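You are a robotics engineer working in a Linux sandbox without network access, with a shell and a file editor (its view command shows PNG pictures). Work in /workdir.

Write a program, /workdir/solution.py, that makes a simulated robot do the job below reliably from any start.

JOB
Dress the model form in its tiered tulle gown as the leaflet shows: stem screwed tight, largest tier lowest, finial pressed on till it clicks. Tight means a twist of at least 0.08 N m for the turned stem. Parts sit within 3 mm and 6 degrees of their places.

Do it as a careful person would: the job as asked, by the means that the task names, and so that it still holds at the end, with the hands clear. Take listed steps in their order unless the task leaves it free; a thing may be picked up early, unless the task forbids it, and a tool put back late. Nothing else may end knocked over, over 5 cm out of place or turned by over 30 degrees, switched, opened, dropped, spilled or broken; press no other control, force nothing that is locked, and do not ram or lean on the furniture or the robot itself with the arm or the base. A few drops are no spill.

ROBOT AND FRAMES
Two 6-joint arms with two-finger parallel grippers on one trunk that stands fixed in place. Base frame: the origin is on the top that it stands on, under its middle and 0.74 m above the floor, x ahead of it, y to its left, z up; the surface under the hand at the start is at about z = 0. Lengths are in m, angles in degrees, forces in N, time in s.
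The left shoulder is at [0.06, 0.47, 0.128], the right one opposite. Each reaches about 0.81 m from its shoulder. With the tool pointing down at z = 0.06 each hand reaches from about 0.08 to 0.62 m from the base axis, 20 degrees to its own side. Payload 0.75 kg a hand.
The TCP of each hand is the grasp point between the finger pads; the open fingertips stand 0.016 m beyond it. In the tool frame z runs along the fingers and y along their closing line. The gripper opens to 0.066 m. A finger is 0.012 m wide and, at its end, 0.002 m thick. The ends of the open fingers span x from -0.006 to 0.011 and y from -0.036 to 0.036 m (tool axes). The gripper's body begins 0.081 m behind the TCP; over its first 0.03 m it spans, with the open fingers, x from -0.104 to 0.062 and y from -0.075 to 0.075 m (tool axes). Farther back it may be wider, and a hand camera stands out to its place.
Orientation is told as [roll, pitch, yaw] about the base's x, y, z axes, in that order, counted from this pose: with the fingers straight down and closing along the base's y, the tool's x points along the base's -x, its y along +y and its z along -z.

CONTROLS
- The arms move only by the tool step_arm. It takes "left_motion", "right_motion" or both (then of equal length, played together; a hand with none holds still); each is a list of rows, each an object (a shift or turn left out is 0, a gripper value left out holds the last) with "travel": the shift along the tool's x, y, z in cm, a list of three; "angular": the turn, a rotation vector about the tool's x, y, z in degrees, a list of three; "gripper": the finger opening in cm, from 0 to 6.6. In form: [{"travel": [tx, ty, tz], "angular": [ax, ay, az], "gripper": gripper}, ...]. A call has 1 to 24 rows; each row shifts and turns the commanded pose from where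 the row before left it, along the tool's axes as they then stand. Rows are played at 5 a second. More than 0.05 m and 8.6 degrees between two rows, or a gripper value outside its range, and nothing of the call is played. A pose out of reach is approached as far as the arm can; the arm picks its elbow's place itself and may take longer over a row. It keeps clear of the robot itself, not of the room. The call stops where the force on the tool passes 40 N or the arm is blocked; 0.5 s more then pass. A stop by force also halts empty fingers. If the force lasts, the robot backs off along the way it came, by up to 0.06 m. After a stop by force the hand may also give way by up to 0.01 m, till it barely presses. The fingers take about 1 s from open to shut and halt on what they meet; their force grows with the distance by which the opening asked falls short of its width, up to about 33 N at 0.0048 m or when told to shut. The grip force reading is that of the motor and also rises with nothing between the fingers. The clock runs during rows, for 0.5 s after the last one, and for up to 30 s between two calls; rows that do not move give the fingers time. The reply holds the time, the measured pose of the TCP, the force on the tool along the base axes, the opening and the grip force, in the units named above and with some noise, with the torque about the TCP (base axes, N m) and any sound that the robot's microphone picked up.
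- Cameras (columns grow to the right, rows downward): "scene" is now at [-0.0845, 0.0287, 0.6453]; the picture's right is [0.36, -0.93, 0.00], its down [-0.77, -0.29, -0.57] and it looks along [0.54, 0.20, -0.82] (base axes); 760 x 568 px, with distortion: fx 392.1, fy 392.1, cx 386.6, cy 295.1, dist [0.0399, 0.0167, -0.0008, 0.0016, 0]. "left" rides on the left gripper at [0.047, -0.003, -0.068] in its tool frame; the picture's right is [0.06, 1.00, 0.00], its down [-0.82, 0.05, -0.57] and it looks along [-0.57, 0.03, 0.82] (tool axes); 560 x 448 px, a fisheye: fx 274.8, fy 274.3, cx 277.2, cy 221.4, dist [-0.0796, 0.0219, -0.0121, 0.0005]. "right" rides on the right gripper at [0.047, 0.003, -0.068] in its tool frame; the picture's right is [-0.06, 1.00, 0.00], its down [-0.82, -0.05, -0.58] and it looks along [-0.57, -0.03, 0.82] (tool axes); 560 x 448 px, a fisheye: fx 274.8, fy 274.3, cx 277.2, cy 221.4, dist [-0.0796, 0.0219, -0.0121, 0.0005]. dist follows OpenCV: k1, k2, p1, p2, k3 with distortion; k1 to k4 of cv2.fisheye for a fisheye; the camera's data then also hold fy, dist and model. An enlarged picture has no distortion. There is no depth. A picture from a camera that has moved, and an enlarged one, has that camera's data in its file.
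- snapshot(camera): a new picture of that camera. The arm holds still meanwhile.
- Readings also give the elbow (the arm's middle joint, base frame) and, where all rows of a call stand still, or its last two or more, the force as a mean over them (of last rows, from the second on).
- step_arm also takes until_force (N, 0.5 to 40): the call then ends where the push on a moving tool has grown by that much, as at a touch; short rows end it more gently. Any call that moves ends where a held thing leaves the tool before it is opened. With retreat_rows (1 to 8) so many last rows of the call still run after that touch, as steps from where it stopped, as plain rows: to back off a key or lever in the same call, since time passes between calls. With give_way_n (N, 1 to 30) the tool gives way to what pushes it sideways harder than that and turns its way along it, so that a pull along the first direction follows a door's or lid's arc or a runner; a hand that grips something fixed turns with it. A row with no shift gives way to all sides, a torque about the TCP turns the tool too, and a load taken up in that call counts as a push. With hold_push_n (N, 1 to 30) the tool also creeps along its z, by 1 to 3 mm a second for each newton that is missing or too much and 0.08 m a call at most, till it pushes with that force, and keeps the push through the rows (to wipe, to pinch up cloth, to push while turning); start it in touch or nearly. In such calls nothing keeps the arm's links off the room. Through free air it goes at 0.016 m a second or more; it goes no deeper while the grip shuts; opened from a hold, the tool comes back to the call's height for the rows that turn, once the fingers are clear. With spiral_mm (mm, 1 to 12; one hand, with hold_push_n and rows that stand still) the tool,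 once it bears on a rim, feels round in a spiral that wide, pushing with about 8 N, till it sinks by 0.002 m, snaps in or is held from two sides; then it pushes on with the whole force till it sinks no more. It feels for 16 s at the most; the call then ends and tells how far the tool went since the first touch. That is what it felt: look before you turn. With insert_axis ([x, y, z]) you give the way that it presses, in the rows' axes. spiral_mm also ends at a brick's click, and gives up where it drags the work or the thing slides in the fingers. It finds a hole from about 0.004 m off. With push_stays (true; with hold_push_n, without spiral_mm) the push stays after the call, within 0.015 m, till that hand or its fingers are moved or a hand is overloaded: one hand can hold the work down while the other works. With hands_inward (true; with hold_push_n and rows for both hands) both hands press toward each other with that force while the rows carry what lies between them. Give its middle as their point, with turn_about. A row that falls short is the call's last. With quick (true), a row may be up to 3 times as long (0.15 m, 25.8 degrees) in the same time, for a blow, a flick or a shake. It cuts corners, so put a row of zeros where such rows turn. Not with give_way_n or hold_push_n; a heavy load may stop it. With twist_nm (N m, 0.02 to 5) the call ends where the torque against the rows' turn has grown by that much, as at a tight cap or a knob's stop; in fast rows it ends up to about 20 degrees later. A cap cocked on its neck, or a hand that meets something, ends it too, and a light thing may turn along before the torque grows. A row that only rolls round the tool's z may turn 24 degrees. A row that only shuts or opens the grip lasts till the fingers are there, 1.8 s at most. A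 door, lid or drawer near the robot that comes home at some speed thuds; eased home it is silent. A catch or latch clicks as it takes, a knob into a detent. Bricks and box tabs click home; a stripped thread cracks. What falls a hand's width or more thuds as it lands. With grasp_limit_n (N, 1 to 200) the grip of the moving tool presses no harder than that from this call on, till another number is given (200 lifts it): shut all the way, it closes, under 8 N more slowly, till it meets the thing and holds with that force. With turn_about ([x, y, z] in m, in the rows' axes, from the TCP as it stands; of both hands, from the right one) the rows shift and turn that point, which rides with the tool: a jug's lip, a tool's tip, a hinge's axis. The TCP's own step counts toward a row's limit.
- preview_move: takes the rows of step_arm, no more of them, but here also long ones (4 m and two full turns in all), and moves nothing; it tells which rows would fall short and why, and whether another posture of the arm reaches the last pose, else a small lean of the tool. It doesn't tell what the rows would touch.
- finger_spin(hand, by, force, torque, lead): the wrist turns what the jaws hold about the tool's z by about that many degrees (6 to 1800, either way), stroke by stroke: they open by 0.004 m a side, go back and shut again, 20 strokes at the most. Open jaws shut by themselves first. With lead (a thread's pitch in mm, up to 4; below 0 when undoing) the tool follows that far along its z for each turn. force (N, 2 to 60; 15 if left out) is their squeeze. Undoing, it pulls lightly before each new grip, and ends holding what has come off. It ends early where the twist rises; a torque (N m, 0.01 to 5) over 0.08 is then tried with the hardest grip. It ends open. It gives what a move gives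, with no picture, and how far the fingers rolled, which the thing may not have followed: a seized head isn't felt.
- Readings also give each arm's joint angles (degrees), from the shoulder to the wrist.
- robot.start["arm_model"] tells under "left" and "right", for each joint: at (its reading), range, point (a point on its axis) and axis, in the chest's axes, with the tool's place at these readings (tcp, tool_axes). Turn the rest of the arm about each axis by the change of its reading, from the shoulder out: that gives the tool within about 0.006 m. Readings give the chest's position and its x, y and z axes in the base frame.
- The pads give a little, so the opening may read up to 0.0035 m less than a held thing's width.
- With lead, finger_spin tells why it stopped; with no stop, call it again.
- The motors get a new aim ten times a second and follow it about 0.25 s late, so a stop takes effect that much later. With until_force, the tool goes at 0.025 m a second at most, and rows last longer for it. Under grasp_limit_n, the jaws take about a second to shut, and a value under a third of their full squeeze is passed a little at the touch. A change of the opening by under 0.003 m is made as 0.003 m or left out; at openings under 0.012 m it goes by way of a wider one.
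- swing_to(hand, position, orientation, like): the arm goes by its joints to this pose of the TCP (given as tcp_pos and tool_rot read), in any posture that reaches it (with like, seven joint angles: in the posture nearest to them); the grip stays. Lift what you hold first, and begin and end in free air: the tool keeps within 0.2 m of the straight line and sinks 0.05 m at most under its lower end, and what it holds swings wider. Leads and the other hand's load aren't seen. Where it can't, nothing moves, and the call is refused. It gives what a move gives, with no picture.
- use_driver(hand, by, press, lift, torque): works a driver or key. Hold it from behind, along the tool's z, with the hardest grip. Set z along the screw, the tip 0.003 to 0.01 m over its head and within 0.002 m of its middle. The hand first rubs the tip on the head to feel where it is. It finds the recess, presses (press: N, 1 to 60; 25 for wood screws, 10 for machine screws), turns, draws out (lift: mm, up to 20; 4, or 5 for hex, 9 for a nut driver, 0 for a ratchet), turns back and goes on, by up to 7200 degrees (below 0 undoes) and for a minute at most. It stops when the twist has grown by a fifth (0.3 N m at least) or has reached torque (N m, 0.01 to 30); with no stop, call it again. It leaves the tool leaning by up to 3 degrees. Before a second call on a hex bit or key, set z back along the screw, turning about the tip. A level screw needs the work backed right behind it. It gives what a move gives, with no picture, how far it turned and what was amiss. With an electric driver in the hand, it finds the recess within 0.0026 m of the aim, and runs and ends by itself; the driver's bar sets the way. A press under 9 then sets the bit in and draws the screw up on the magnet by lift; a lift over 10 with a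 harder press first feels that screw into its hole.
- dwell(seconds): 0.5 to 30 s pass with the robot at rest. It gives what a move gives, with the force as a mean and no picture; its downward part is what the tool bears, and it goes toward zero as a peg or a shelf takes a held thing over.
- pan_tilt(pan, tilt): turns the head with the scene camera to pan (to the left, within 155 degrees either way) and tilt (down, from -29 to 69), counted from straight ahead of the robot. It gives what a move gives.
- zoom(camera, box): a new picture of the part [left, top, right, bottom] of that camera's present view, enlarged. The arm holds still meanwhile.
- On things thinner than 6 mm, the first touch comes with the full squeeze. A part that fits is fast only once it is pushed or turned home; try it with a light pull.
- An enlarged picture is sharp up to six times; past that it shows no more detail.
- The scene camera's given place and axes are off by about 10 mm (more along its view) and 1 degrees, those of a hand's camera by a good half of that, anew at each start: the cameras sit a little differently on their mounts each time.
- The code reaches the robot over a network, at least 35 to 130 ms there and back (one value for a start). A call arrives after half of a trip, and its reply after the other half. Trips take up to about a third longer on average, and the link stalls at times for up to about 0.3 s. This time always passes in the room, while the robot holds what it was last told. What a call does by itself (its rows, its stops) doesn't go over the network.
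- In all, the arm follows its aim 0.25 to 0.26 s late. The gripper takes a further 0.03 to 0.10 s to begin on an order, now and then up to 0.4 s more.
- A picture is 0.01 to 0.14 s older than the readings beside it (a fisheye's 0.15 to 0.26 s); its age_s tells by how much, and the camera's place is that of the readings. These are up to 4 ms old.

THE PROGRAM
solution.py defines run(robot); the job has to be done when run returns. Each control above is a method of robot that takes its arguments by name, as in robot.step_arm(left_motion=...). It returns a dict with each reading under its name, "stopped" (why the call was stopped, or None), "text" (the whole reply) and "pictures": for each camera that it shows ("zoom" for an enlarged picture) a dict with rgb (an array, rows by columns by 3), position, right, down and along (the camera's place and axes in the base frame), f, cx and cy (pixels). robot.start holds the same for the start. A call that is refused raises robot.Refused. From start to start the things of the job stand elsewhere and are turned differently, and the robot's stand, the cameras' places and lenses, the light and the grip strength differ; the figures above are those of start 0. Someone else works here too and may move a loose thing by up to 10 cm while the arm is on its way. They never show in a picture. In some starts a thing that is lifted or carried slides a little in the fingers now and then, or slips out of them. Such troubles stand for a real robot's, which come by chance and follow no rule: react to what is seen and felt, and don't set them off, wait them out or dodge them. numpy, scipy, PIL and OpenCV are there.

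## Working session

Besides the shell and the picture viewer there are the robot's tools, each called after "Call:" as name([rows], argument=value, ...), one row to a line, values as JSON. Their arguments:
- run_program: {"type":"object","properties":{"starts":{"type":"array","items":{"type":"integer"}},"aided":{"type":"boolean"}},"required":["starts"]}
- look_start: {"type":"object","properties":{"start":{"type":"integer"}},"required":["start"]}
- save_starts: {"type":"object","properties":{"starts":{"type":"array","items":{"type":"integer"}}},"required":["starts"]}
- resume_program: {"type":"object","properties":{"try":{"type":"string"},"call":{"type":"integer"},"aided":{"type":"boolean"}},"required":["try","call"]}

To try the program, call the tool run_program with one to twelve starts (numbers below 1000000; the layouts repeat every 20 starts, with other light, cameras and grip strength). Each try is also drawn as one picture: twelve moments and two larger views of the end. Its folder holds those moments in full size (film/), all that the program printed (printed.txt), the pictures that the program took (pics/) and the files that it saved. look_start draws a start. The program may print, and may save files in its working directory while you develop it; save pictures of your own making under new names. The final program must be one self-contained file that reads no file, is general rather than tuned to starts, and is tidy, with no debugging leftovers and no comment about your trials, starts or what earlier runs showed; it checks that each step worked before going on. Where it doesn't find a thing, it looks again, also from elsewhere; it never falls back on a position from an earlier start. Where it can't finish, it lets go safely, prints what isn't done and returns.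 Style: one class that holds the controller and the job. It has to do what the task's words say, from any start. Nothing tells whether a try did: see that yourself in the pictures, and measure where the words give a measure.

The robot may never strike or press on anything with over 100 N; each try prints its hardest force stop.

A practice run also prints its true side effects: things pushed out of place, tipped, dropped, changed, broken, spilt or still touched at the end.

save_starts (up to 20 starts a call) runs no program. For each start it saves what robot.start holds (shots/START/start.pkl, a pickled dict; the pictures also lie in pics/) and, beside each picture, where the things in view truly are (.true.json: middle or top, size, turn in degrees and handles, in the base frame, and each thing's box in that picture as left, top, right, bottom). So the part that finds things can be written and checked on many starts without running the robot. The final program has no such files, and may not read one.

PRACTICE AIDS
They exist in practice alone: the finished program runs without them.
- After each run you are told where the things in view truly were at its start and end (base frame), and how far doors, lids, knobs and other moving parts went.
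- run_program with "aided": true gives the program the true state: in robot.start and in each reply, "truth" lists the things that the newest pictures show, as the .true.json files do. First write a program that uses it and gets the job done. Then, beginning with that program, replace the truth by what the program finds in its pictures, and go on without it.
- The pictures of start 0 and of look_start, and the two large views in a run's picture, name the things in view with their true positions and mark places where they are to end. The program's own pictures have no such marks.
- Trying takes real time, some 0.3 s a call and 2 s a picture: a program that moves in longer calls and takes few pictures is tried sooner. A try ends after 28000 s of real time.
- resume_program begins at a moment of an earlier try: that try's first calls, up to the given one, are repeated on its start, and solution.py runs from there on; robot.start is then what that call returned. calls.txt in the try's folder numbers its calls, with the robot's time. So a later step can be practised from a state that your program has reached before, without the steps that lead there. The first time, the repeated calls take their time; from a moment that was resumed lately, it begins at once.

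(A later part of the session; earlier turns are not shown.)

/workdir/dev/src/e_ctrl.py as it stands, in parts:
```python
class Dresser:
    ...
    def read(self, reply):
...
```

```bash
cd /workdir/dev; sed -n '/^def grasp(/,/^def ring_points/p' src/b_geom.py; sed -n '/def follow/,/def settle/p' src/e_ctrl.py; cat harness.py full.py build.sh lg.sh
```

```text
def grasp(shape, slant=0):
    """How a part is held: at which height (mm) and width, and how far beyond the TCP."""
    if slant == ENDWISE:
        top = shape.hull[-1][1]
        return Record(height=top / 2, width=top / 1000, beyond=PINCH - 0.003)
    return Record(height=shape.grip, width=shape.width / 1000, beyond=PINCH)


def opening_for(width):
    return min(width + 0.018, WIDE_OPEN)


def grasp_point(shape, pivot, axis, grip, axes):
    """Where the TCP is when it holds a part."""
    return on_axis(shape, pivot, axis, grip.height) - grip.beyond * axes[..., 2]


def approaches(shape, axis):
    """For each slant, tool axes that are turned about a part's axis in several ways."""
    slanted = tool_axes(0, SLANTS)[:, None]
    if abs(axis[2]) > 0.95:
        return align(UP, axis) @ euler('ZY', np.arange(36) * 10 * DEG, 0) @ slanted
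    level = unit(np.cross(UP, axis))
    rolls = np.add.outer([0, 180], [0, -8, 8, -15, 15, -22, 22]).ravel() * DEG
    axes = np.c_[np.cross(level, axis), level, axis] @ euler('ZY', rolls, 0) @ slanted
    if grasp(shape, ENDWISE).width > WIDE_OPEN - 0.01:
        return axes
    headings = np.arctan2(level[1], level[0]) + np.repeat([0, np.pi], 7)
    leans = np.tile([-35, -27, -20, -10, 10, 22, 35], 2) * DEG
    return np.vstack([axes, [tool_axes(headings, leans)]])


def ring_points(shape, rings, axis, count):
    def follow(self, arm, path, **options):
        """Moves along a path of joint angles, commanding as far ahead as friction asks for."""
        lag, before, aims = arm.aim - arm.joints - arm.sag, arm.joints, []
        for last, goal in zip([before, *path], path):
            lag = np.clip(lag + LEAD * (goal - last), *self.friction(goal))
            aims.append(goal + arm.sag + lag)
        reply = self.play(arm, aims, **options)
        back, on = self.friction(arm.joints)
        way = path[-1] - (path[-2] if len(path) > 1 else before)
        moved = (abs(arm.joints - before) > 0.15 * DEG) & (abs(way) > 0.1 * DEG)
        lag = arm.aim - arm.joints
        arm.sag = np.where(moved, lag - np.where(way > 0, on, back),
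                           np.clip(arm.sag, lag - on, lag - back))
        return reply

    def line(self, arm, tcp, axes):
        """Joint angles along the straight way to a pose."""
        start, start_axes = self.tool_pose(arm.side)
        share = np.linspace(0, 1, int(length(tcp - start) / 0.02) + 2)[1:, None]
        turns = spin(share * Rotation.from_matrix(axes @ start_axes.T).as_rotvec())
        path = self.joints_for(arm.side, start + share * (tcp - start), turns @ start_axes)
        if joint_room(path).min() < -4 * DEG:
            raise Setback(f'the {arm.side} arm does not reach')
        return path

    def settle(self, arm, tcp, axes, within):


# ================================================================== DEV HARNESS
import pickle, time, sys, os, traceback, builtins
sys.path.insert(0, '/workdir/dev')
import vis
np.set_printoptions(precision=3, suppress=True, linewidth=200)
LOGF = None
def log(*a):
    global LOGF
    if LOGF is None: LOGF = open('dev.log', 'a')
    builtins.print(*a, file=LOGF, flush=True)
def mm(v): return np.round(np.asarray(v) * 1000, 1)
class Counted:
    def __init__(s, robot, n=0):
        s.r = robot; s.n = n; s.start = robot.start; s.Refused = robot.Refused; s.truth = {}; s.t = 0; s.last = None
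        s.take(robot.start)
    def take(s, d):
        for t in d.get('truth', []) or []:
            if t['name'] in vis.NAMES: s.truth[vis.NAMES[t['name']]] = dict(t, n=s.n)
        if 'time_s' in d: s.t = d['time_s']; s.last = d
    def __getattr__(s, k):
        f = getattr(s.r, k)
        def g(**kw):
            d = f(**kw); s.n += 1; s.take(d)
            extra = [l for l in d['text'].split('\n') if l and not l.startswith(('time_s', 'left_', 'right_', 'chest', 'head pan', 'left joints allow', 'right joints allow', 'stops so far'))]
            if extra and k not in ('zoom', 'snapshot', 'preview_move'): log(f'   [{s.n}] {k} NOTE', ' | '.join(extra)[:400])
            return d
        return g
class Dev(Dresser):
    quiet = False
    def __init__(self, robot, state=None):
        if state:
            d = pickle.load(open(state, 'rb')); n = d.pop('n'); tr = d.pop('truth')
            super().__init__(Record(start=pickle.load(open('/workdir/shots/0/start.pkl', 'rb'))))
            self.__dict__.update(d)
            self.robot = Counted(robot, n); self.robot.truth = {**tr, **self.robot.truth}
            if 'left_tcp_pos' in robot.start: self.read(robot.start)
            for p in self.parts.values(): p.shape = SHAPES[p.name]
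            for a in self.arms.values(): a.__dict__.setdefault('snags', [])
            if 'ground' not in d: self.ground = self.area.points
        else:
            super().__init__(Counted(robot))
        globals()['print'] = lambda *a: (self.say('PRINT', *a), builtins.print(*a))
    def say(self, *a): log(f'[{self.robot.n} t={self.robot.t:.0f}]', *a)
    def checkpoint(self, tag):
        d = {k: v for k, v in self.__dict__.items() if k != 'robot'}; d['n'] = self.robot.n; d['truth'] = self.robot.truth
        os.makedirs('states', exist_ok=True)
        pickle.dump(d, open(f'states/{self.robot.n}.pkl', 'wb')); self.say('CHECKPOINT', tag)
    def step(self):
        self.read(self.robot.dwell(seconds=0.5)); self.checkpoint(self.next_part().name); return super().step()
    def guesses(self, views, part, tilt):
        self.quiet = True
        try: G = super().guesses(views, part, tilt)
        finally: self.quiet = False
        if G: self.say('  guesses', part.name, tilt, [(round(1000 * g.merit), mm(self.resting_pose(part, g.fit)[0]).round().tolist()) for g in sorted(G, key=lambda g: -g.merit)[:2]])
        return G
    def survey(self, camera, points, radius):
        V = super().survey(camera, points, radius); os.makedirs('fits', exist_ok=True)
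        for k, v in enumerate(V):
            tag = f'fits/{self.robot.n - len(V) + 1 + k:04d}_{camera}_survey'
            cv2.imwrite(tag + '.jpg', v.rgb[..., ::-1], [1, 93])
            pickle.dump(dict(view=dict(camera=v.camera, reading=v.reading, f=v.f, centre=v.centre, size=v.size), pose=(v.place, v.axes)), open(tag + '.pkl', 'wb'))
        return V
    def fit_in(self, view, shape, pivot, axes, reach, tilt_doubt):
        fit = super().fit_in(view, shape, pivot, axes, reach, tilt_doubt)
        if self.quiet: return fit
        name = [k for k, s in SHAPES.items() if s.label == shape.label][0]
        im = (255 * (view.rgb / 255.) ** 0.7).astype('u1')
        if fit:
            p, a = self.seen_pose(fit)
            self.say(f'  fit {view.camera} {name} r{1000*reach:.0f} pw {fit.power:.2f} at', mm(p), 'mv', mm(p - pivot), f'tilt {np.degrees(angle_between(a, UP)):.1f} dt {np.degrees(angle_between(a, np.array(axes)).min()):.1f}')
            for u in trace(view, shape, fit.pivot, fit.axis, 8)[1]: cv2.circle(im, tuple((u * 16).round().astype(int).tolist()), 14, (0, 255, 0), -1, cv2.LINE_AA, 4)
        else: self.say(f'  fit {view.camera} {name} NONE')
        os.makedirs('fits', exist_ok=True); tag = f'fits/{self.robot.n:04d}_{view.camera}_{name}'
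        cv2.imwrite(tag + '.jpg', im[..., ::-1], [1, 80])
        cv2.imwrite(tag + '.raw.webp', view.rgb[..., ::-1], [cv2.IMWRITE_WEBP_QUALITY, 90, ])
        pickle.dump(dict(view=dict(camera=view.camera, reading=view.reading, f=view.f, centre=view.centre, size=view.size), pose=self.camera_pose(view.camera, view.reading), name=name, worn=shape is WORN[name], pivot=pivot, axes=axes, reach=reach, tilt_doubt=tilt_doubt, fit=fit and vars(fit), truth=self.robot.truth.get(name)), open(tag + '.pkl', 'wb'))
        return fit
    def calibrate_arm(self, arm):
        super().calibrate_arm(arm)
        for c, e in self.errors.items(): self.say(' errors', c, np.round(e / DOUBT_UNITS, 1).tolist())
    def plan(self, part, *a, **k):
        m = super().plan(part, *a, **k); lean = lambda x: np.degrees(np.arctan2(-x[2, 0], -x[2, 2])).round()
        self.say('MOVE', part.name, m.side, 'from', mm(part.pivot).round(), 'FORM' if m.final else 'to', mm(m.pivot).round(), 'lean', lean(m.take), lean(m.put), 'END' * int(m.slant == ENDWISE), 'SKEW' * int(m.skew[0, 0] < 0.999)); return m
    def pick(self, part, move):
        arm = super().pick(part, move); state(self, arm, 'picked'); return arm
    def settle(self, arm, tcp, axes, within):
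        rows = []
        def follow(arm, path, **kw):
            r = Dev.follow(self, arm, path, **kw); t, a = self.tool_pose(arm.side); x = mm(t - tcp + PINCH * (a - axes)[:, 2])
            rows.append(f"{x[0]},{x[1]},{x[2]}:{r[arm.side + '_mean force'][2]:.0f}"); return r
        old = self.__dict__.get('follow'); self.follow = follow
        try: super().settle(arm, tcp, axes, within)
        finally:
            del self.follow
            if old: self.follow = old
            if len(rows) > 3 or any(int(r.split(':')[1]) > 7 for r in rows): self.say('   settle', mm(within), 'z', mm(tcp[2] - PINCH), ' '.join(rows))
    def follow(self, arm, path, **kw):
        q0, a0, s0 = arm.joints, arm.aim, arm.sag; r = super().follow(arm, path, **kw)
        with open('moves.txt', 'a') as f: f.write(' '.join(f'{v:.5f}' for v in np.r_[self.robot.n, arm.side == 'left', bool(arm.load), len(path), q0, a0, s0, path[-1], arm.aim, arm.joints, r.get(arm.side + '_mean force', r[arm.side + '_force'])]) + '\n')
        return r
    def lower(self, arm, tcp, axes, depth, play):
        rows = []; load = arm.load; mouth = on_axis(load.part.shape, load.pivot, load.axis, load.part.shape.mouth); res = 'exc'
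        def follow(arm, path, **kw):
            r = Dev.follow(self, arm, path, **kw); t, a = self.tool_pose(arm.side); x = mm(t + a @ mouth - tcp - axes @ mouth)
            rows.append(f"{x[0]},{x[1]},{x[2]}:{r[arm.side + '_mean force'][2]:.1f}"); return r
        self.follow = follow
        try: res = super().lower(arm, tcp, axes, depth, play)
        finally:
            del self.follow
            self.say('LOWER', load.part.name, 'left', mm(res) if isinstance(res, float) else res, ' '.join(rows))
        return res
    def roll(self, arm, angle, lead=0):
        T = super().roll(arm, angle, lead); self.rolls = getattr(self, 'rolls', []) + [f'{100*T:.0f}' if lead else '|']; return T
    def stroke(self, arm, end):
        R = self.robot; dw = R.__getattr__('dwell')
        def dwell(**k):
            d = dw(**k); self.rolls.append(f"({100 * d[arm.side + '_ft_torque'][2]:.0f})"); return d
        R.dwell = dwell
        try: return super().stroke(arm, end)
        finally: del R.dwell; self.rolls.append(f"<F{R.last[arm.side + '_force'][2]:.0f} ff{R.last[arm.side + '_finger_force']:.0f}>")
    def screw(self, part):
        self.rolls = []; self.read(self.robot.dwell(seconds=0.5)); self.checkpoint('screw')
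        try: return super().screw(part)
        finally: self.say('SCREW', ' '.join(self.rolls))
    def press(self, part):
        rows = []; self.read(self.robot.dwell(seconds=0.5)); self.checkpoint('press')
        def follow(arm, path, **kw):
            r = Dev.follow(self, arm, path, **kw)
            if arm.width < 0.025: rows.append(f"{mm(self.tool_pose(arm.side)[0][2])}:{r.get(arm.side + '_mean force', [0, 0, 0])[2]:.0f}:w{mm(arm.width)}")
            return r
        self.follow = follow
        try: return super().press(part)
        finally: del self.follow; self.say('PRESS', ' '.join(rows))
    def put_on(self, part):
        super().put_on(part); self.say('DONE', part.name, mm(part.pivot), self.robot.truth.get(part.name, {}).get('centre'))
def state(D, arm, tag='', ref=None):
    tcp, axes = D.tool_pose(arm.side); r = D.robot.last; s = arm.side
    F = np.array(r.get(s + '_mean force', r[s + '_force'])); x = ''
    if arm.load: x = f'load {mm(on_axis(arm.load.part.shape, arm.load.pivot, arm.load.axis, arm.load.part.shape.grip))}'
    D.say(tag, x, 'F', F, 'w', mm(arm.width), 'ff', r[s + '_finger_force'])
def shot(D, cam, point, rad, tag):
    v = D.view(cam, point, rad)
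    if v: os.makedirs('fits', exist_ok=True); cv2.imwrite(f'fits/{D.robot.n:04d}_{cam}_{tag}.jpg', (255 * (v.rgb[..., ::-1] / 255.) ** 0.7).astype('u1'))
def guard(f):
    def g(robot):
        try: f(robot)
        except Exception: log(traceback.format_exc()); builtins.print(traceback.format_exc()[-500:])
    return g
@guard
def run(robot):
    D = Dev(robot); D.dress(); D.say('END cpu', round(time.process_time()))
#!/bin/bash
# build.sh [experiment.py]  -> solution.py
cd /workdir
if [ -n "$1" ]; then cat dev/src/[a-y]_*.py dev/harness.py "$1" > solution.py; else cat dev/src/[a-z]_*.py > solution.py; fi
python3 -c "import ast;ast.parse(open('/workdir/solution.py').read())" && wc -l solution.py
#!/bin/bash
# lg.sh RUNPREFIX [pattern]
for d in /workdir/runs/$1*; do echo "== $(basename $d)"; grep -E "${2:-.}" $d/dev.log | sed 's/ t=[0-9]*//; s/\[ */[/g; s/ *\]/]/g' | cut -c1-${3:-420} | tr -s ' '; done
```

```bash
cd /workdir/dev; cat t38.py; ls /workdir/runs | tail -20; cat /tmp/ed.py
```

```text
from t37 import *
s=var([16,18.2,21.1,23.8,26.2])
s=copy.deepcopy(S); s.profile=S.profile[:3]+[(15.8,0,'rs'),(26.2,41,'')]+S.profile[5:]
F=[f for f in pickle.load(open('/tmp/lyingb.pkl','rb')) if 'left' in f.split('/')[-1] and ('132' in f or '92' in f)]
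ims=[]
for f in F:
    d=load(f); place,axes=d['pose']
    fit=best_fit(d['v'],s,(d['pivot']-place)@axes,np.atleast_2d(d['axes'])@axes,d['reach'],d['tilt_doubt'])
    im=cv2.resize(drawfit(d['v'],s,fit.pivot,fit.axis)[...,::-1],(320,256)); place,axes=d['pose']
    cv2.putText(im,f[-20:-16]+' r%d %.2f z%.1f t%.0f'%(d['reach']*1000,fit.power,1000*(place+axes@fit.pivot)[2],np.degrees(np.arccos((axes@fit.axis)[2]))),(5,20),0,0.6,(255,255,255),2); ims.append(im)
while len(ims)%6: ims.append(ims[0]*0)
cv2.imwrite('/workdir/view/m.png',np.vstack([np.hstack(ims[i:i+6]) for i in range(0,len(ims),6)]))
044_start124
044_start125
044_start126
044_start127
044_start128
044_start129
044_start130
044_start131
045_start129
045_start131
045_start132
045_start133
045_start134
045_start135
045_start136
045_start137
045_start138
045_start139
045_start141
045_start142
import re
def sub(f, a, b, n=1):
    p='/workdir/dev/src/'+f; s=open(p).read()
    assert s.count(a)>=1, (f, a)
    assert s.count(a)==n, (f, a, s.count(a))
    open(p,'w').write(s.replace(a,b))
```

```bash
cd /workdir/dev; cp -r src src_bak6; ./lg.sh 045_start131 '.' 260 | grep -n -A45 'MOVE largest' | head -90
```

```text
118:[562] MOVE largest left from [424. 501. 98.] FORM [326. 118. 104.] lean 10.0 10.0 
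119-[564] fit left cage r12 pw 0.49 at [326.4 118. 78.8] mv [0.2 -0.1 -0.8] tilt 0.1 dt 0.1
120-[566] fit left largest r15 pw 0.55 at [423.4 500.4 98.] mv [-0.1 -0.4 0.] tilt 0.2 dt 0.2
121-[573] settle 0.8 z 90.8 0.3,2.4,-0.0:1 0.0,1.2,-1.0:0 -1.7,1.0,-1.7:0 -2.2,-0.8,-1.5:-1 -1.3,0.8,-0.4:-1 -0.5,0.4,-0.1:-0
122-[576] fit left largest r8 pw 0.65 at [423.5 502.2 124.3] mv [0.9 0.9 0.3] tilt 0.2 dt 0.1
123-[576] picked load [-0.4 0.6 15.6] F [-0.14 -0.18 -2.67] w 30.6 ff 18.2
124-[578] fit left largest r8 pw 0.61 at [329.9 120.1 223.7] mv [-0.9 0.1 -0.1] tilt 0.7 dt 0.1
125-[589] LOWER largest left 4.7 1.0,-3.3,91.8:1.0 -2.1,0.1,61.1:1.0 0.9,1.7,37.7:1.1 1.5,0.6,26.0:1.5 -1.0,-0.0,18.9:1.7 -0.6,-0.8,14.8:2.6 -1.4,-0.5,11.3:1.5 -0.6,0.1,8.5:1.5 0.5,0.2,5.9:1.8 0.4,-0.4,4.7:8.1 1.6,-1.6,4.7:18.6
126-[591] fit left largest r8 pw 0.61 at [322.7 122.2 127.8] mv [0.3 0.4 -4.5] tilt 2.4 dt 0.9
127-[593] LOWER largest left 21.4 0.5,-3.0,22.6:2.2 1.0,-1.6,21.4:8.9
128-[595] fit left largest r8 pw 0.62 at [325.3 120.3 140.7] mv [-0.1 -0.3 0.1] tilt 2.5 dt 1.4
129-[598] LOWER largest left 21.7 1.3,-1.1,26.0:0.3 1.4,-1.4,22.1:1.4 1.7,-1.8,21.7:8.8
130-[600] fit left largest r8 pw 0.61 at [323.7 120.6 138.4] mv [0.1 -0.3 0.3] tilt 1.6 dt 0.4
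131-[603] LOWER largest left 20.3 -0.0,-2.1,26.8:0.1 0.7,-1.1,21.0:7.1 1.3,-0.6,20.3:9.7
132-[605] fit left largest r8 pw 0.68 at [325.5 121.2 138.9] mv [-0.1 0.3 0.] tilt 6.6 dt 5.6
133-[610] LOWER largest left 15.5 -0.6,0.4,24.1:0.1 1.7,-0.9,21.6:4.3 1.9,-1.3,19.2:7.2 0.7,0.1,16.3:7.3 0.5,0.0,15.5:10.6
134-[612] fit left largest r8 pw 0.70 at [321.7 118.1 137.3] mv [0.5 -0.3 0.4] tilt 10.5 dt 9.1
135-[617] LOWER largest left 14.0 -1.5,-1.7,24.4:-0.1 0.2,-1.2,21.0:5.5 0.3,-0.7,19.1:5.9 -0.1,1.1,14.4:5.7 0.7,0.5,14.0:8.6
136-[619] fit left largest r8 pw 0.72 at [326.1 116.4 138.] mv [0.3 0.1 0.2] tilt 11.9 dt 11.0
137-[625] LOWER largest left 13.7 1.3,-1.5,24.1:-1.0 -0.6,-1.9,20.0:4.2 -1.2,0.0,17.4:5.1 -0.6,0.6,16.5:3.2 1.0,0.5,14.5:3.7 2.1,-0.3,13.7:11.7
138-[627] fit left largest r8 pw 0.74 at [323.2 123.7 138.1] mv [0.6 -0.8 -0.2] tilt 10.1 dt 8.2
139-[633] LOWER largest left 14.4 1.3,-1.7,27.0:0.8 -0.0,-1.4,21.0:3.7 0.4,-0.9,17.7:4.0 0.0,0.5,15.0:5.0 0.2,0.5,14.6:6.7 -0.1,0.4,14.4:8.5
140-[635] fit left largest r8 pw 0.73 at [320.4 116.8 135.1] mv [0.6 -0.5 -0.2] tilt 10.4 dt 8.9
141-[641] LOWER largest left 13.3 2.4,-0.6,26.3:2.3 0.5,-0.9,19.6:3.4 0.4,-0.8,15.7:4.5 0.1,-0.2,13.7:4.6 0.1,-0.2,13.6:6.2 0.7,-0.5,13.3:9.4
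142-[643] fit left largest r8 pw 0.73 at [326.4 121.9 131.3] mv [0.9 -0.8 -0.4] tilt 10.3 dt 8.5
143-[649] LOWER largest left 13.7 0.3,-1.6,22.1:3.2 0.9,-0.4,17.8:4.3 0.1,-0.1,15.9:4.6 -0.2,0.4,14.1:5.4 -0.3,0.4,14.0:6.5 0.1,-0.0,13.7:9.2
144-[650] PRINT Setback: the largest tier does not go onto the hoop cage
145:[651] MOVE largest left from [424. 501. 98.] to [425. 495. 98.] lean 10.0 10.0 
146-[653] fit left largest r8 pw 0.67 at [429.1 490.3 152.6] mv [0.4 0.1 -0.8] tilt 60.2 dt 7.0
147-[659] fit left largest r15 pw 0.16 at [429.5 484.9 135.1] mv [5.2 -9.9 9.9] tilt 54.2 dt 2.3
148-[659] PRINT Setback: the largest tier did not stay where it was put
149-[662] CHECKPOINT largest
150-[664] fit left largest r20 pw 0.28 at [319.9 131.4 104.] mv [-6.4 13.2 0.] tilt 3.5 dt 3.5
151-[666] fit left largest r20 pw 0.24 at [325. 136. 88.] mv [-1.2 17.8 -16.] tilt 1.1 dt 1.1
152-[667] fit scene cage r8 pw 0.34 at [322.1 120.9 74.8] mv [-4.1 2.7 -4.8] tilt 1.8 dt 1.8
153-[670] fit scene small r4 pw 0.33 at [287.3 437.6 46.1] mv [-2.7 4.4 -4.9] tilt 1.3 dt 1.3
154-[680] guesses largest 0 [(29, [297.0, 454.0, 97.0])]
155-[681] fit left largest r4 pw 0.69 at [296.1 454.8 97.7] mv [-0.7 0.6 0.7] tilt 0.1 dt 0.2
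156:[682] MOVE largest left from [296. 455. 98.] FORM [318. 120. 104.] lean 10.0 10.0 
157-[684] fit left cage r12 pw 0.28 at [323.4 120.1 82.5] mv [5.3 -0. 2.5] tilt 2.8 dt 2.8
158-[686] fit left largest r15 pw 0.58 at [296.5 454. 98.2] mv [0.6 -0.9 0.2] tilt 0.2 dt 0.2
159-[694] settle 0.8 z 90.8 -1.3,-0.5,0.7:2 -1.5,0.1,-2.9:0 0.3,0.5,-1.1:-2 1.0,-0.4,1.1:-2 1.0,-0.2,1.3:-1 1.0,0.0,1.3:-0 0.8,0.0,1.2:1
160-[697] fit left largest r8 pw 0.63 at [294.3 455.3 123.] mv [-0.5 0.4 0.2] tilt 0.7 dt 0.1
161-[697] picked load [1.1 0.8 15.6] F [0.4 -0.56 -2.65] w 31.0 ff 19.9
162-[699] fit left largest r8 pw 0.58 at [320.7 118.9 220.7] mv [-0.4 -0.2 -0.1] tilt 0.3 dt 0.1
163-[708] LOWER largest left 14.2 -0.1,-0.4,87.2:0.7 -1.8,1.0,57.9:1.4 -0.9,-1.5,35.0:0.9 0.0,-0.1,23.7:1.2 0.4,-0.1,19.3:5.7 0.7,-0.3,17.2:5.6 0.8,0.1,15.0:6.3 0.5,0.1,14.5:8.0 0.6,0.2,14.2:11.3
164-[710] fit left largest r8 pw 0.69 at [315.5 121.3 137.7] mv [0.5 -0.1 0.1] tilt 9.3 dt 7.5
165-[715] LOWER largest left 14.7 0.2,-2.1,24.2:0.1 0.3,-1.3,21.3:4.1 0.8,-0.7,16.9:5.9 0.3,0.2,15.0:6.3 0.7,0.3,14.7:10.0
166-[717] fit left largest r8 pw 0.71 at [316.9 121.2 136.9] mv [0.6 -0.7 0.1] tilt 9.1 dt 7.8
167-[726] LOWER largest left 14.6 0.1,-2.0,24.7:0.5 0.1,-0.4,20.5:4.2 -0.5,-1.0,18.7:4.5 0.2,-0.2,15.3:4.5 1.3,0.0,14.8:7.8 1.6,0.4,14.6:7.2 1.6,0.4,14.7:5.4 1.1,0.5,14.6:6.0 0.6,0.0,14.6:9.0
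168-[728] fit left largest r8 pw 0.71 at [312.6 122.2 134.9] mv [0.6 -0.6 -0.2] tilt 7.9 dt 6.3
169-[734] LOWER largest left 13.7 0.3,-3.4,24.4:0.7 -0.5,-1.2,20.8:2.0 0.2,-0.7,19.6:4.7 0.7,-0.7,17.1:5.0 0.5,0.8,14.3:4.5 1.2,-0.0,13.7:9.1
170-[736] fit left largest r8 pw 0.72 at [315.3 125. 137.9] mv [0.5 -0.5 -0.2] tilt 7.8 dt 6.4
171-[743] LOWER largest left 14.0 2.2,-2.7,24.9:0.6 0.1,-1.4,20.4:2.2 -0.4,-0.4,19.4:3.6 -1.0,-1.3,15.9:4.5 -0.8,-0.4,14.9:4.0 0.5,-0.5,14.3:7.0 1.2,-0.5,14.0:8.6
172-[745] fit left largest r8 pw 0.71 at [317.1 123.1 134.4] mv [0.6 -0.5 0.4] tilt 8.1 dt 6.6
173-[751] LOWER largest left 13.4 1.1,-1.0,25.5:0.2 -0.4,0.3,20.8:2.7 0.4,-0.5,16.6:4.2 0.0,-0.3,14.0:5.2 0.8,-0.4,13.8:6.7 1.5,-0.8,13.4:8.6
174-[753] fit left largest r8 pw 0.67 at [317.5 121.8 134.7] mv [0.8 -0.5 -0.6] tilt 8.8 dt 7.4
175-[760] LOWER largest left 13.4 2.2,-1.2,25.1:0.6 0.2,0.4,19.2:1.3 0.4,-0.5,17.1:3.6 0.3,-0.4,15.3:3.3 -0.8,-1.0,13.8:4.0 0.2,0.5,13.6:3.9 0.5,0.0,13.4:6.4
176-[762] fit left largest r8 pw 0.68 at [315.2 124.9 136.3] mv [0.6 -0.4 -0.2] tilt 8.1 dt 6.9
177-[769] LOWER largest left 13.9 1.1,-0.8,25.4:1.6 -0.5,-1.6,19.5:3.7 -0.1,-0.4,17.3:3.9 1.0,0.5,14.4:4.8 1.8,-1.4,13.3:6.6 0.5,1.0,14.2:1.8 0.0,0.1,13.9:9.1
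178-[771] fit left largest r8 pw 0.69 at [314.1 117.8 136.8] mv [0.7 -1. 0.5] tilt 8.0 dt 7.0
179-[782] LOWER largest left 13.4 3.8,0.8,25.4:2.7 1.4,-0.6,21.6:3.8 0.9,-0.1,17.8:5.6 0.8,-0.3,16.9:5.9 -0.8,-1.4,14.2:5.1 -0.6,-1.0,14.0:6.3 0.6,1.2,14.0:6.6 0.9,1.4,13.7:7.0 1.0,0.8,13.5:7.4 0.9,0.4,13.5:6.8 0.7,-0.5,13.4:9.9
180-[784] fit left largest r8 pw 0.67 at [314. 120.2 132.4] mv [0.7 -0.6 -0.2] tilt 8.0 dt 6.2
181-[792] LOWER largest left 14.4 -1.8,-3.4,22.8:1.4 0.5,-0.4,20.0:5.0 1.5,2.7,15.0:4.5 0.6,-0.0,15.0:4.1 0.5,-0.1,14.7:5.0 1.3,-0.8,14.3:7.8 -0.2,0.7,14.4:2.4 0.1,0.4,14.4:10.2
182-[793] PRINT Setback: the largest tier does not go onto the hoop cage
183:[795] MOVE largest left from [296. 454. 98.] to [425. 495. 98.] lean 10.0 10.0 
184-[797] fit left largest r8 pw 0.54 at [427.2 495.8 149.9] mv [0.3 0.5 -1.5] tilt 65.8 dt 3.9
185-[803] fit left largest r15 pw 0.12 at [426.6 508. 126.] mv [0.5 13.8 9.3] tilt 67.2 dt 6.0
186-[803] PRINT Setback: the largest tier did not stay where it was put
187-[806] CHECKPOINT largest
188-[808] fit left largest r20 pw 0.28 at [315.9 123.7 84.] mv [-2. 3.4 -20.] tilt 4.7 dt 4.7
189-[810] fit left largest r20 pw 0.27 at [305. 130.5 95.4] mv [-13. 10.2 -8.6] tilt 3.1 dt 3.1
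190-[811] fit scene cage r8 pw 0.38 at [312. 118.1 76.5] mv [-5.9 -2.2 -3.5] tilt 1.5 dt 1.5
191-[829] guesses largest 0 [(6, [421.0, 335.0, 97.0])]
192-[830] fit left largest r4 pw 0.36 at [424.4 323.6 91.4] mv [3.7 -11.2 -5.3] tilt 2.5 dt 3.2
193:[830] MOVE largest left from [424. 324. 91.] FORM [310. 118. 104.] lean 11.0 10.0 
194-[832] fit left cage r12 pw 0.29 at [316.5 118.2 77.3] mv [7. 0.7 -2.7] tilt 6.0 dt 6.0
195-[834] fit left largest r15 pw 0.41 at [435.9 306.2 77.3] mv [11.5 -17.4 -14.1] tilt 3.7 dt 3.6
196-[840] settle 0.8 z 69.9 1.4,-1.2,1.0:1 -1.5,0.2,-2.6:1 -1.4,0.3,-2.5:-1 -0.4,0.4,-0.7:-2
197-[843] fit left largest r8 pw 0.62 at [438. 306.1 104.5] mv [1.3 0.2 2.1] tilt 0.2 dt 3.8
198-[843] picked load [-0.2 0.5 13.7] F [0.31 0.2 -2.76] w 30.7 ff 19.3
199-[845] fit left largest r8 pw 0.66 at [310.4 118.5 221.8] mv [-0. 0.1 -0.1] tilt 0.3 dt 0.2
200-[855] LOWER largest left 12.2 0.1,-1.8,90.8:1.3 -0.5,0.4,60.5:1.1 -0.9,-0.0,36.9:1.2 -1.1,0.4,25.9:1.6 -0.3,1.4,19.1:2.6 0.8,-0.3,15.0:4.0 1.4,-0.7,13.7:4.9 1.5,-0.3,13.5:4.4 1.1,1.0,12.8:5.2 2.3,-0.5,12.2:9.2
201-[857] fit left largest r8 pw 0.69 at [307.8 116. 139.1] mv [0.1 -0.7 -0.2] tilt 10.3 dt 9.2
202-[865] LOWER largest left 11.9 0.8,-1.3,26.9:1.1 0.5,2.0,19.4:3.3 -0.3,1.3,14.0:3.3 -0.5,0.8,13.9:3.1 -0.8,-2.7,14.0:5.1 0.3,-1.3,13.4:3.8 -0.2,1.4,12.4:3.1 1.5,-0.0,11.9:9.5
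203-[867] fit left largest r8 pw 0.70 at [308.2 119.7 138.5] mv [0.8 -0.4 0.1] tilt 10.7 dt 9.4
204-[875] LOWER largest left 13.2 1.3,-0.7,25.1:0.5 -0.2,-2.0,21.9:6.0 -2.1,-1.1,16.3:4.1 -0.5,0.1,16.1:3.9 0.9,-0.2,15.1:7.4 1.1,-0.6,14.8:8.1 0.8,-0.1,14.2:7.2 1.6,0.2,13.2:10.6
205-[877] fit left largest r8 pw 0.73 at [308.6 121.5 136.7] mv [0.3 -0.4 -0.2] tilt 8.4 dt 7.0
206-[881] LOWER largest left 14.8 -0.3,-1.1,22.9:-0.5 0.8,-2.5,22.3:5.7 -1.0,0.2,17.5:5.4 -0.6,0.0,14.8:8.9
207-[883] fit left largest r8 pw 0.71 at [311.4 119.7 141.1] mv [0.6 -0.2 0.] tilt 5.2 dt 4.0
```

```bash
cd /workdir/dev; ./lg.sh 045_start132 'bodice|PRINT' 220 | grep -v guesses | tail -70
```

```text
== 045_start132
[20] fit scene bodice r4 pw 0.81 at [272.6 557.3 14.] mv [-2.4 -0.7 4.7] tilt 114.7 dt 2.4
[49] fit scene bodice r4 pw 0.79 at [261.7 566.7 14.6] mv [-2.4 -2.3 4.7] tilt 114.0 dt 1.1
[72] fit scene bodice r4 pw 0.79 at [252.7 572.9 14.1] mv [-1.9 -1.9 4.3] tilt 114.0 dt 1.1
[74] fit scene bodice r4 pw 0.79 at [252.8 573.4 13.6] mv [-1.8 -1.5 3.8] tilt 114.0 dt 1.1
[78] fit scene bodice r4 pw 0.81 at [252.7 572.8 14.2] mv [-1.9 -1.8 4.3] tilt 113.8 dt 1.1
[282] fit scene bodice r4 pw 0.80 at [252.7 572.7 14.1] mv [-1.9 -1.8 4.2] tilt 113.8 dt 1.1
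[318] fit scene bodice r4 pw 0.81 at [252.3 573.2 13.8] mv [-2. -1.6 4.] tilt 114.1 dt 1.1
[353] fit scene bodice r4 pw 0.79 at [252.6 573.3 13.8] mv [-1.9 -1.6 3.9] tilt 114.1 dt 1.2
[390] fit scene bodice r4 pw 0.80 at [252.5 572.8 14.2] mv [-1.9 -2.1 4.4] tilt 114.0 dt 1.0
[430] fit scene bodice r4 pw 0.80 at [252.5 572.7 14.2] mv [-2. -2.1 4.4] tilt 114.0 dt 1.0
[461] fit scene bodice r4 pw 0.79 at [252.5 572.8 14.2] mv [-1.9 -2. 4.4] tilt 113.9 dt 1.1
[498] CHECKPOINT bodice
[502] fit scene bodice r4 pw 0.79 at [252.3 572.8 14.2] mv [-2. -2. 4.4] tilt 114.0 dt 1.1
[564] MOVE bodice left from [254. 575. 10.] to [305. 375. 25.] lean -5.0 28.0 
[566] fit left bodice r15 pw 0.63 at [258.6 582.2 5.5] mv [4.3 7.4 -4.4] tilt 112.7 dt 2.1
[571] fit left bodice r8 pw 0.40 at [255.5 578.9 27.6] mv [-2.2 -1.8 -1.8] tilt 108.5 dt 5.3
[573] fit left bodice r8 pw 0.16 at [304. 379.7 51.6] mv [-3.1 4.9 -3.5] tilt 78.9 dt 2.9
[574] fit left bodice r20 pw 0.32 at [307.1 379.3 56.1] mv [-0. 4.5 1.1] tilt 44.8 dt 1.5
[574] PRINT Setback: the bodice is not in the fingers
[635] MOVE bodice left from [259. 582. 6.] to [305. 375. 25.] lean -3.0 28.0 
[637] fit left bodice r8 pw 0.17 at [303.5 378.7 50.7] mv [-0.9 2.6 -6.9] tilt 79.1 dt 2.5
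[638] fit left bodice r20 pw 0.30 at [305.4 377.7 59.3] mv [1. 1.6 1.7] tilt 44.4 dt 1.9
[638] PRINT Setback: the bodice is not in the fingers
[699] MOVE bodice left from [259. 582. 6.] to [335. 300. 25.] lean -3.0 28.0 
[701] fit left bodice r8 pw 0.22 at [332.7 301.3 47.4] mv [-1.1 3.8 -8.4] tilt 74.8 dt 6.7
[702] fit left bodice r20 pw 0.37 at [333.7 296.6 57.2] mv [-0. -0.9 1.4] tilt 73.3 dt 3.9
[708] fit left bodice r15 pw 0.33 at [335.4 301.2 11.1] mv [-0.9 2.5 -14.] tilt 84.8 dt 3.0
[708] PRINT Setback: the bodice did not stay where it was put
[712] CHECKPOINT bodice
[714] fit left bodice r20 pw 0.16 at [312.6 23.5 236.7] mv [-4.5 2.5 -17.3] tilt 4.0 dt 4.0
[717] fit right bodice r20 pw 0.20 at [327.1 21.3 253.5] mv [10. 0.3 -0.5] tilt 2.3 dt 2.3
[727] fit scene bodice r4 pw 0.79 at [330.3 298. 16.7] mv [-2.5 -1.6 3.2] tilt 108.4 dt 0.4
[762] MOVE bodice left from [333. 300. 13.] to [335. 300. 25.] lean -18.0 8.0 
[764] fit left bodice r15 pw 0.45 at [334.6 302.1 1.] mv [2.1 2.7 -12.3] tilt 108.5 dt 0.6
[772] fit left bodice r8 pw 0.31 at [334.6 303.8 26.3] mv [0.6 0.7 1.3] tilt 105.0 dt 4.4
[773] fit left bodice r20 pw 0.33 at [321.4 307.9 14.3] mv [-12.5 4.8 -10.7] tilt 97.1 dt 1.1
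[775] fit left bodice r8 pw 0.35 at [332.9 300. 52.6] mv [-0.8 0.1 -3.4] tilt 88.7 dt 6.9
[780] fit left bodice r15 pw 0.29 at [321.7 299. 12.7] mv [-14.3 -3. -11.3] tilt 84.3 dt 3.1
[780] PRINT Setback: the bodice did not stay where it was put
[784] CHECKPOINT bodice
[786] fit left bodice r20 pw 0.20 at [312.4 8.9 272.9] mv [-4.7 -12.1 18.9] tilt 3.3 dt 3.3
[789] fit right bodice r20 pw 0.20 at [312.5 18.7 268.7] mv [-4.6 -2.3 14.7] tilt 1.6 dt 1.6
[799] fit scene bodice r4 pw 0.63 at [341.3 287.6 9.5] mv [2.3 1.5 -3.9] tilt 107.9 dt 0.1
[811] MOVE bodice left from [339. 286. 13.] to [335. 465. 25.] lean -18.0 8.0 
[813] fit left bodice r15 pw 0.43 at [340.7 289.6 -0.9] mv [2. 3.5 -14.2] tilt 108.4 dt 0.9
[818] fit left bodice r8 pw 0.38 at [342.7 289.2 22.8] mv [2.1 -1.3 0.8] tilt 101.8 dt 6.6
[820] fit left bodice r8 pw 0.39 at [334.4 464.2 57.] mv [-0.7 -0.1 1.4] tilt 83.5 dt 1.9
[826] fit left bodice r15 pw 0.50 at [329.5 464.6 29.2] mv [-7.3 0.1 4.8] tilt 79.7 dt 2.4
[831] MOVE bodice left from [330. 465. 29.] FORM [317. 21. 254.] lean -28.0 52.0 
[833] fit left bodice r15 pw 0.52 at [330.4 464.5 27.9] mv [0.9 -0.2 -1.3] tilt 79.6 dt 0.2
[838] fit left bodice r8 pw 0.44 at [329.4 464.2 50.5] mv [-0.5 -0.1 1.] tilt 79.5 dt 0.7
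[840] fit left bodice r8 pw 0.47 at [315.6 22.3 294.7] mv [-0.2 0.1 -1.3] tilt 0.3 dt 0.3
[850] LOWER bodice left -0.6 -1.0,-0.5,27.8:1.5 0.7,-0.4,18.7:1.6 -0.1,0.9,15.0:0.7 -0.2,1.5,13.5:1.5 1.0,0.2,13.2:1.4 -1.0,-0.3,9.7:2.0 0.4,0.9,7.2:1.4 0.4,0.5,1.8:1.5 0.5,-0.7,-0.5:2.6 0.8,-1.1,-0.6:7.1
[853] fit left bodice r10 pw 0.48 at [315.7 23.5 255.3] mv [-1.5 2.5 1.3] tilt 1.1 dt 1.1
[853] DONE bodice [316. 23. 254.4] None
[856] fit scene bodice r8 pw 0.51 at [315.2 21.4 255.6] mv [-0.8 -1.6 1.2] tilt 2.2 dt 2.2
[869] fit left bodice r6 pw 0.35 at [317.7 21.4 254.3] mv [1.3 -0.5 0.] tilt 0.7 dt 0.7
[1048] PRINT The form is dressed.
```

```bash
cd /workdir/dev; cat > t39.py <<'E'
import glob,re,collections,numpy as np
P=collections.defaultdict(list); S=collections.defaultdict(list)
for d in sorted(glob.glob('/workdir/runs/04[0-5]*')):
    try: L=open(d+'/dev.log').read().split('\n')
    except: continue
    for l in L:
        m=re.search(r'fit scene (\w+) r8 pw ([\d.]+) at \[(.*?)\] mv \[(.*?)\] tilt ([\d.]+)',l)
        if m: P[m[1]].append((float(m[2]),float(m[5]),float(m[4].split()[2]),d[-12:]))
        m=re.search(r'fit (left|right) (\w+) r(8|20) pw ([\d.]+) at \[(.*?)\] mv \[(.*?)\] tilt ([\d.]+) dt ([\d.]+)',l)
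        if m and m[3]=='8' and float(m[4])>0.4:
            mv=np.array(m[6].split(),float)
            if np.linalg.norm(mv)>3.5: S[m[2]].append((mv.round().astype(int).tolist(),round(float(m[8])),d[-3:]))
for k,v in P.items():
    a=np.array([x[:3] for x in v]); print(k,len(v),'pw',np.percentile(a[:,0],[0,5,15,50]).round(2),'tilt',np.percentile(a[:,1],[50,95,100]).round(1),'dz',np.percentile(a[:,2],[0,5,50,95,100]).round(1))
for k,v in S.items(): print(k,v[:14])
E
python3 t39.py
```

```text
foot 60 pw [0.48 0.51 0.55 0.59] tilt [0.7 1.  1.1] dz [-1.1 -0.   0.9  2.1  2.8]
stem 50 pw [0.51 0.54 0.54 0.57] tilt [0.5 0.7 0.8] dz [3.9 4.9 6.2 7.5 8.5]
cage 65 pw [0.34 0.38 0.4  0.54] tilt [0.5 2.  2.4] dz [-6.4 -5.2 -1.2  0.7  1.4]
largest 48 pw [0.55 0.56 0.59 0.62] tilt [0.2 0.4 0.4] dz [0.2 0.7 1.5 2.4 2.7]
large 49 pw [0.52 0.56 0.58 0.61] tilt [0.3 0.4 0.5] dz [-0.2  0.6  1.4  2.2  2.3]
medium 48 pw [0.54 0.56 0.57 0.6 ] tilt [0.2 0.5 0.9] dz [-1.5 -0.6  0.6  1.7  2. ]
small 54 pw [0.48 0.57 0.58 0.62] tilt [0.2 0.3 0.3] dz [-0.3 -0.   0.8  1.4  1.6]
sash 49 pw [0.58 0.59 0.62 0.64] tilt [1.2 1.3 1.4] dz [-1.9 -1.7 -0.6  0.7  0.9]
bodice 50 pw [0.46 0.49 0.51 0.55] tilt [1.7 2.2 2.3] dz [-0.5  0.1  2.   4.2  4.4]
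ruff 53 pw [0.49 0.51 0.52 0.55] tilt [2.2 3.3 3.7] dz [-2.1  1.9  3.9  6.3  6.9]
choker 70 pw [0.42 0.45 0.48 0.52] tilt [1.6 3.7 4.9] dz [-2.5 -0.8  1.8  7.5  8.1]
finial [([2, -4, 0], 19, 't81'), ([-3, 2, 1], 3, '111')]
largest [([0, 0, -5], 1, 't87'), ([0, 1, -7], 0, 't92'), ([-1, 0, -5], 0, '131'), ([0, 0, -4], 1, '131')]
bodice [([0, 0, -5], 1, '110')]
large [([0, -1, -4], 1, '122')]
medium [([0, -1, -5], 2, '123')]
choker [([0, 6, 0], 0, '123'), ([0, -5, -3], 11, '129'), ([1, 1, -4], 10, '129')]
```

```bash
cd /workdir/dev; for d in /workdir/runs/0[34]*; do grep -H -E 'LOWER' $d/dev.log 2>/dev/null; done | sed 's#/workdir/runs/##; s#/dev.log:\[[0-9]* t=[0-9]*\] LOWER##' | awk '{print $1,$2,$4}' | awk '$3!="None" && $3!="exc"{v=$3+0; k=$2; b=(v<3)?"<3":(v<5)?"3-5":(v<7)?"5-7":(v<9)?"7-9":(v<11)?"9-11":">11"; c[k" "b]++; if((v>=3&&v<11&&k!="stem")||(k=="stem"&&v>7&&v<11)) print} END{for(x in c) print "N",x,c[x]}' | sort | column -c 200
```

```text
bash: column: command not found
```

```bash
cd /workdir/dev; for d in /workdir/runs/0[34]*; do grep -H -E 'LOWER' $d/dev.log 2>/dev/null; done | sed 's#/workdir/runs/##; s#/dev.log:\[[0-9]* t=[0-9]*\] LOWER##' | awk '{print $1,$2,$4}' | awk '$3!="None" && $3!="exc"{v=$3+0; k=$2; b=(v<3)?"<3":(v<5)?"3-5":(v<7)?"5-7":(v<9)?"7-9":(v<11)?"9-11":">11"; c[k" "b]++; if((v>=3&&v<11&&k!="stem")||(k=="stem"&&v>7&&v<11)) print} END{for(x in c) print "N",x,c[x]}' | sort | sed 's/_start/:/' | tr '\n' ';'
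```

```text
034:63 large 9.2;034:67 largest 10.8;038:69 cage 9.7;040:81 finial 4.5;040:83 cage 7.7;040:86 cage 10.1;041:111 bodice 7.0;044:123 medium 5.8;044:124 choker 8.4;044:129 choker 7.2;044:129 choker 9.6;045:131 largest 4.7;045:132 choker 10.7;045:132 choker 10.7;N bodice 7-9 1;N bodice <3 67;N bodice >11 15;N cage 7-9 1;N cage 9-11 2;N cage <3 68;N cage >11 2;N choker 7-9 2;N choker 9-11 3;N choker <3 67;N choker >11 7;N finial 3-5 1;N finial <3 65;N large 9-11 1;N large <3 67;N large >11 1;N largest 3-5 1;N largest 9-11 1;N largest <3 67;N largest >11 30;N medium 5-7 1;N medium <3 67;N medium >11 29;N ruff <3 67;N ruff >11 1;N sash <3 67;N small <3 67;N stem 3-5 24;N stem <3 44;N stem >11 13;
```

```bash
cd /workdir/dev; for a in 040_start83:cage 041_start111:bodice 044_start123:medium 044_start129:choker 040_start86:cage 038_start69:cage; do r=${a%%:*}; p=${a##*:}; ./lg.sh $r "LOWER $p|fit (left|right) $p r8|DONE $p|PRINT" 330 | head -12; done
```

```text
== 040_start83
[385] fit right cage r8 pw 0.53 at [284.4 -121.9 85.] mv [0.9 0. 0.7] tilt 0.7 dt 0.7
[387] fit right cage r8 pw 0.54 at [279.5 77.9 155.9] mv [0.3 -0.1 0.3] tilt 0.6 dt 0.1
[395] LOWER cage left 7.7 3.2,1.2,46.8:1.4 1.3,-0.9,26.0:0.6 0.4,0.6,21.4:0.7 -0.2,0.6,17.8:1.1 -1.1,-1.2,11.5:0.3 0.8,0.8,12.0:1.1 0.6,1.1,10.7:11.0 0.0,-0.2,7.7:6.9
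[397] fit right cage r8 pw 0.54 at [286.2 76.1 121.9] mv [-0.1 -0.2 0.1] tilt 0.2 dt 0.1
[402] LOWER cage left 11.4 1.1,1.1,26.3:1.6 0.5,-1.3,18.0:1.6 -1.1,-0.1,13.9:0.6 0.7,1.3,11.7:1.1 0.6,1.3,11.4:7.5
[404] fit right cage r8 pw 0.54 at [284.3 76.9 123.4] mv [-0.1 0.2 -0.2] tilt 0.2 dt 0.1
[413] LOWER cage left 0.3 -1.2,1.2,26.0:1.3 0.0,0.2,19.7:1.3 0.7,-0.3,13.2:0.6 1.0,0.2,11.2:2.7 -0.1,0.3,10.6:4.1 -0.6,0.3,8.4:1.4 0.1,-0.8,6.3:0.5 0.1,0.0,0.4:1.5 0.1,0.3,0.3:12.4
[416] DONE cage [286.4 78.5 80.3] None
[555] PRINT Setback: the satin sash is not in the fingers
[857] PRINT The form is dressed.
== 041_start111
[543] fit left bodice r8 pw 0.47 at [310.4 330.3 87.7] mv [0. 0.1 -0.3] tilt 1.1 dt 0.3
[545] fit left bodice r8 pw 0.43 at [321.5 119.5 296.3] mv [-1.2 0.9 1.7] tilt 1.1 dt 1.0
[556] LOWER bodice left 7.0 1.0,-1.6,28.1:1.6 1.2,0.7,20.5:2.0 -0.2,0.5,16.0:2.2 -0.2,-0.5,14.7:2.2 -0.5,-0.1,13.4:2.0 -0.3,-0.6,12.8:2.0 -0.7,-0.4,8.2:1.9 0.2,-0.3,7.4:4.3 -0.1,0.1,7.0:7.3 -0.4,0.3,7.0:8.7
[558] fit left bodice r8 pw 0.40 at [325.6 117. 280.1] mv [-0. 0.1 -6.1] tilt 1.9 dt 0.5
[569] LOWER bodice left 1.0 1.4,-1.7,20.1:2.3 -0.3,1.1,15.2:2.4 -0.6,-0.5,13.6:2.1 0.6,-1.3,12.3:3.6 -0.1,0.1,9.8:1.8 0.1,1.1,6.3:1.7 0.9,-0.3,1.0:2.5 0.6,-0.4,0.9:2.7 0.6,-0.1,0.9:5.7 0.8,-0.2,1.0:9.9
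[572] DONE bodice [325.4 118.2 254.2] None
[725] PRINT Setback: the finial is not where it was
[1008] PRINT The form is dressed.
== 044_start123
[390] PRINT Setback: the right arm stopped: stopped in row 5 (right hand): the held thing left the tool; the commanded pose is now the measured one
[514] fit right medium r8 pw 0.63 at [484.5 -151.7 87.1] mv [-0.7 -0.3 -0.3] tilt 0.2 dt 0.2
[516] fit right medium r8 pw 0.63 at [287.3 79.4 234.9] mv [0.3 -0.1 0.2] tilt 0.2 dt 0.1
[524] LOWER medium left 11.3 -0.2,1.0,60.4:1.2 -1.6,0.1,37.1:1.3 -0.1,0.2,26.2:1.3 1.2,-0.5,17.6:1.4 -1.3,0.1,16.3:1.5 0.8,0.7,13.8:1.3 0.9,-0.1,12.6:1.0 1.1,0.8,11.3:7.5
[526] fit right medium r8 pw 0.63 at [286.2 76.3 188.3] mv [-0.1 0.3 0.3] tilt 0.5 dt 0.1
[532] LOWER medium left 11.1 2.0,1.9,23.4:1.2 -1.3,0.4,19.3:0.4 -0.4,0.0,16.1:1.0 1.7,-1.2,12.5:-0.1 0.9,0.8,11.8:2.9 -0.2,1.1,11.1:5.8
[534] fit right medium r8 pw 0.64 at [285.4 77.7 188.9] mv [0.2 -0. -0.2] tilt 0.7 dt 0.1
[542] LOWER medium left 5.8 0.8,1.1,29.3:1.0 0.9,-0.5,18.5:1.4 -0.2,-0.1,15.5:1.4 -0.7,0.4,12.3:1.2 -1.0,-0.3,9.2:0.8 0.1,1.1,6.1:3.2 0.3,1.3,5.9:7.5 0.3,1.7,5.8:13.3
[544] fit right medium r8 pw 0.64 at [283.4 76.6 173.3] mv [-0.5 -0.8 -5.3] tilt 2.9 dt 1.5
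[552] LOWER medium left 12.5 0.8,1.2,21.0:0.5 0.4,-0.2,17.2:0.7 0.2,-0.5,15.3:0.7 0.4,-0.5,12.6:2.3 0.3,0.7,12.8:0.6 0.5,0.7,12.7:3.9 0.7,0.2,12.5:5.0 0.5,0.7,12.5:8.2
[554] fit right medium r8 pw 0.65 at [285. 78.6 181.2] mv [-0.1 0.2 0.2] tilt 1.4 dt 0.2
== 044_start129
[459] PRINT Setback: the medium tier does not go onto the large tier
[565] PRINT Setback: the medium tier does not go onto the large tier
[756] fit right choker r8 pw 0.57 at [284.8 -156.5 30.4] mv [0.7 0.3 0.7] tilt 0.8 dt 0.5
[759] fit right choker r8 pw 0.47 at [327.4 37.2 293.6] mv [0.1 -0.1 -0.1] tilt 11.8 dt 12.1
[760] LOWER choker left exc 
[760] PRINT Setback: the right arm does not reach
[762] PRINT Setback: the right arm stopped: stopped in row 19 (right hand): the held thing left the tool; the commanded pose is now the measured one
[796] fit left choker r8 pw 0.52 at [158.1 1.7 31.5] mv [-0.1 -0.1 0.1] tilt 0.1 dt 0.1
[799] fit left choker r8 pw 0.29 at [325.2 37. 300.1] mv [-0.4 0.6 7.9] tilt 9.3 dt 9.0
[805] LOWER choker left 15.5 -1.1,0.3,25.3:1.9 -0.0,1.0,16.5:2.0 1.6,-0.3,16.2:5.3 0.3,-1.0,15.5:8.8
[807] fit left choker r8 pw 0.36 at [326.3 43.8 293.3] mv [-0.4 5.2 6.7] tilt 11.0 dt 10.2
== 040_start86
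[392] fit right cage r8 pw 0.58 at [206.5 -147.3 83.2] mv [0.6 -0.3 0.3] tilt 0.1 dt 0.4
[394] fit right cage r8 pw 0.58 at [277.1 69.7 158.9] mv [0.3 0.2 -0.] tilt 0.5 dt 0.3
[402] LOWER cage left 10.1 -1.1,2.2,51.7:1.6 -2.0,0.6,32.3:1.1 0.9,-0.8,21.3:1.1 0.9,0.5,15.8:0.9 -0.0,-1.0,12.9:1.2 0.8,0.3,12.4:1.2 0.1,1.0,10.5:6.3 -0.1,1.0,10.1:7.4
[404] fit right cage r8 pw 0.57 at [273.7 68.8 121.4] mv [-0.4 -0.4 0.2] tilt 2.4 dt 1.8
[412] LOWER cage left 0.5 0.6,-0.2,26.3:-0.7 0.6,0.3,17.3:0.9 0.1,0.5,14.0:1.2 -0.5,-0.1,10.5:2.8 -1.5,-1.0,6.2:0.9 -0.9,-1.2,4.3:0.8 -0.7,-0.3,1.1:4.6 -0.5,-0.5,0.5:10.2
[415] DONE cage [274.3 70.5 80.1] None
[979] PRINT The form is dressed.
== 038_start69
[301] PRINT Setback: the hoop cage is not where it was
[327] fit right cage r8 pw 0.62 at [132. -150.4 81.9] mv [0.3 0.1 0.2] tilt 0.3 dt 0.3
[329] fit right cage r8 pw 0.55 at [326.2 34.6 165.9] mv [0. -0.2 0.1] tilt 0.6 dt 0.0
[337] LOWER cage left 9.7 2.4,0.4,57.8:1.1 -1.3,-1.7,33.3:1.0 -0.6,-0.2,23.3:1.7 -0.8,1.2,17.6:1.1 -0.6,0.1,14.1:1.6 0.5,0.0,10.5:4.4 -0.3,0.4,10.1:9.6 -0.5,0.8,9.7:12.2
[339] fit right cage r8 pw 0.56 at [329.5 37.1 122.7] mv [0.2 0.2 0.1] tilt 1.2 dt 1.1
[349] LOWER cage left 0.0 1.5,-2.0,26.5:-0.1 -0.1,-0.7,18.5:1.1 -0.5,0.6,17.3:-0.5 -0.1,0.4,14.8:-0.6 -0.8,0.4,12.4:1.1 -0.4,0.4,10.2:1.9 -0.4,0.4,10.0:4.9 -0.5,0.5,9.9:7.3 -0.6,0.1,2.6:2.5 -0.5,0.1,0.0:10.5
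[352] DONE cage [326.4 36.5 80.] [0.328, 0.033, 0.058]
[741] PRINT The form is dressed.
```

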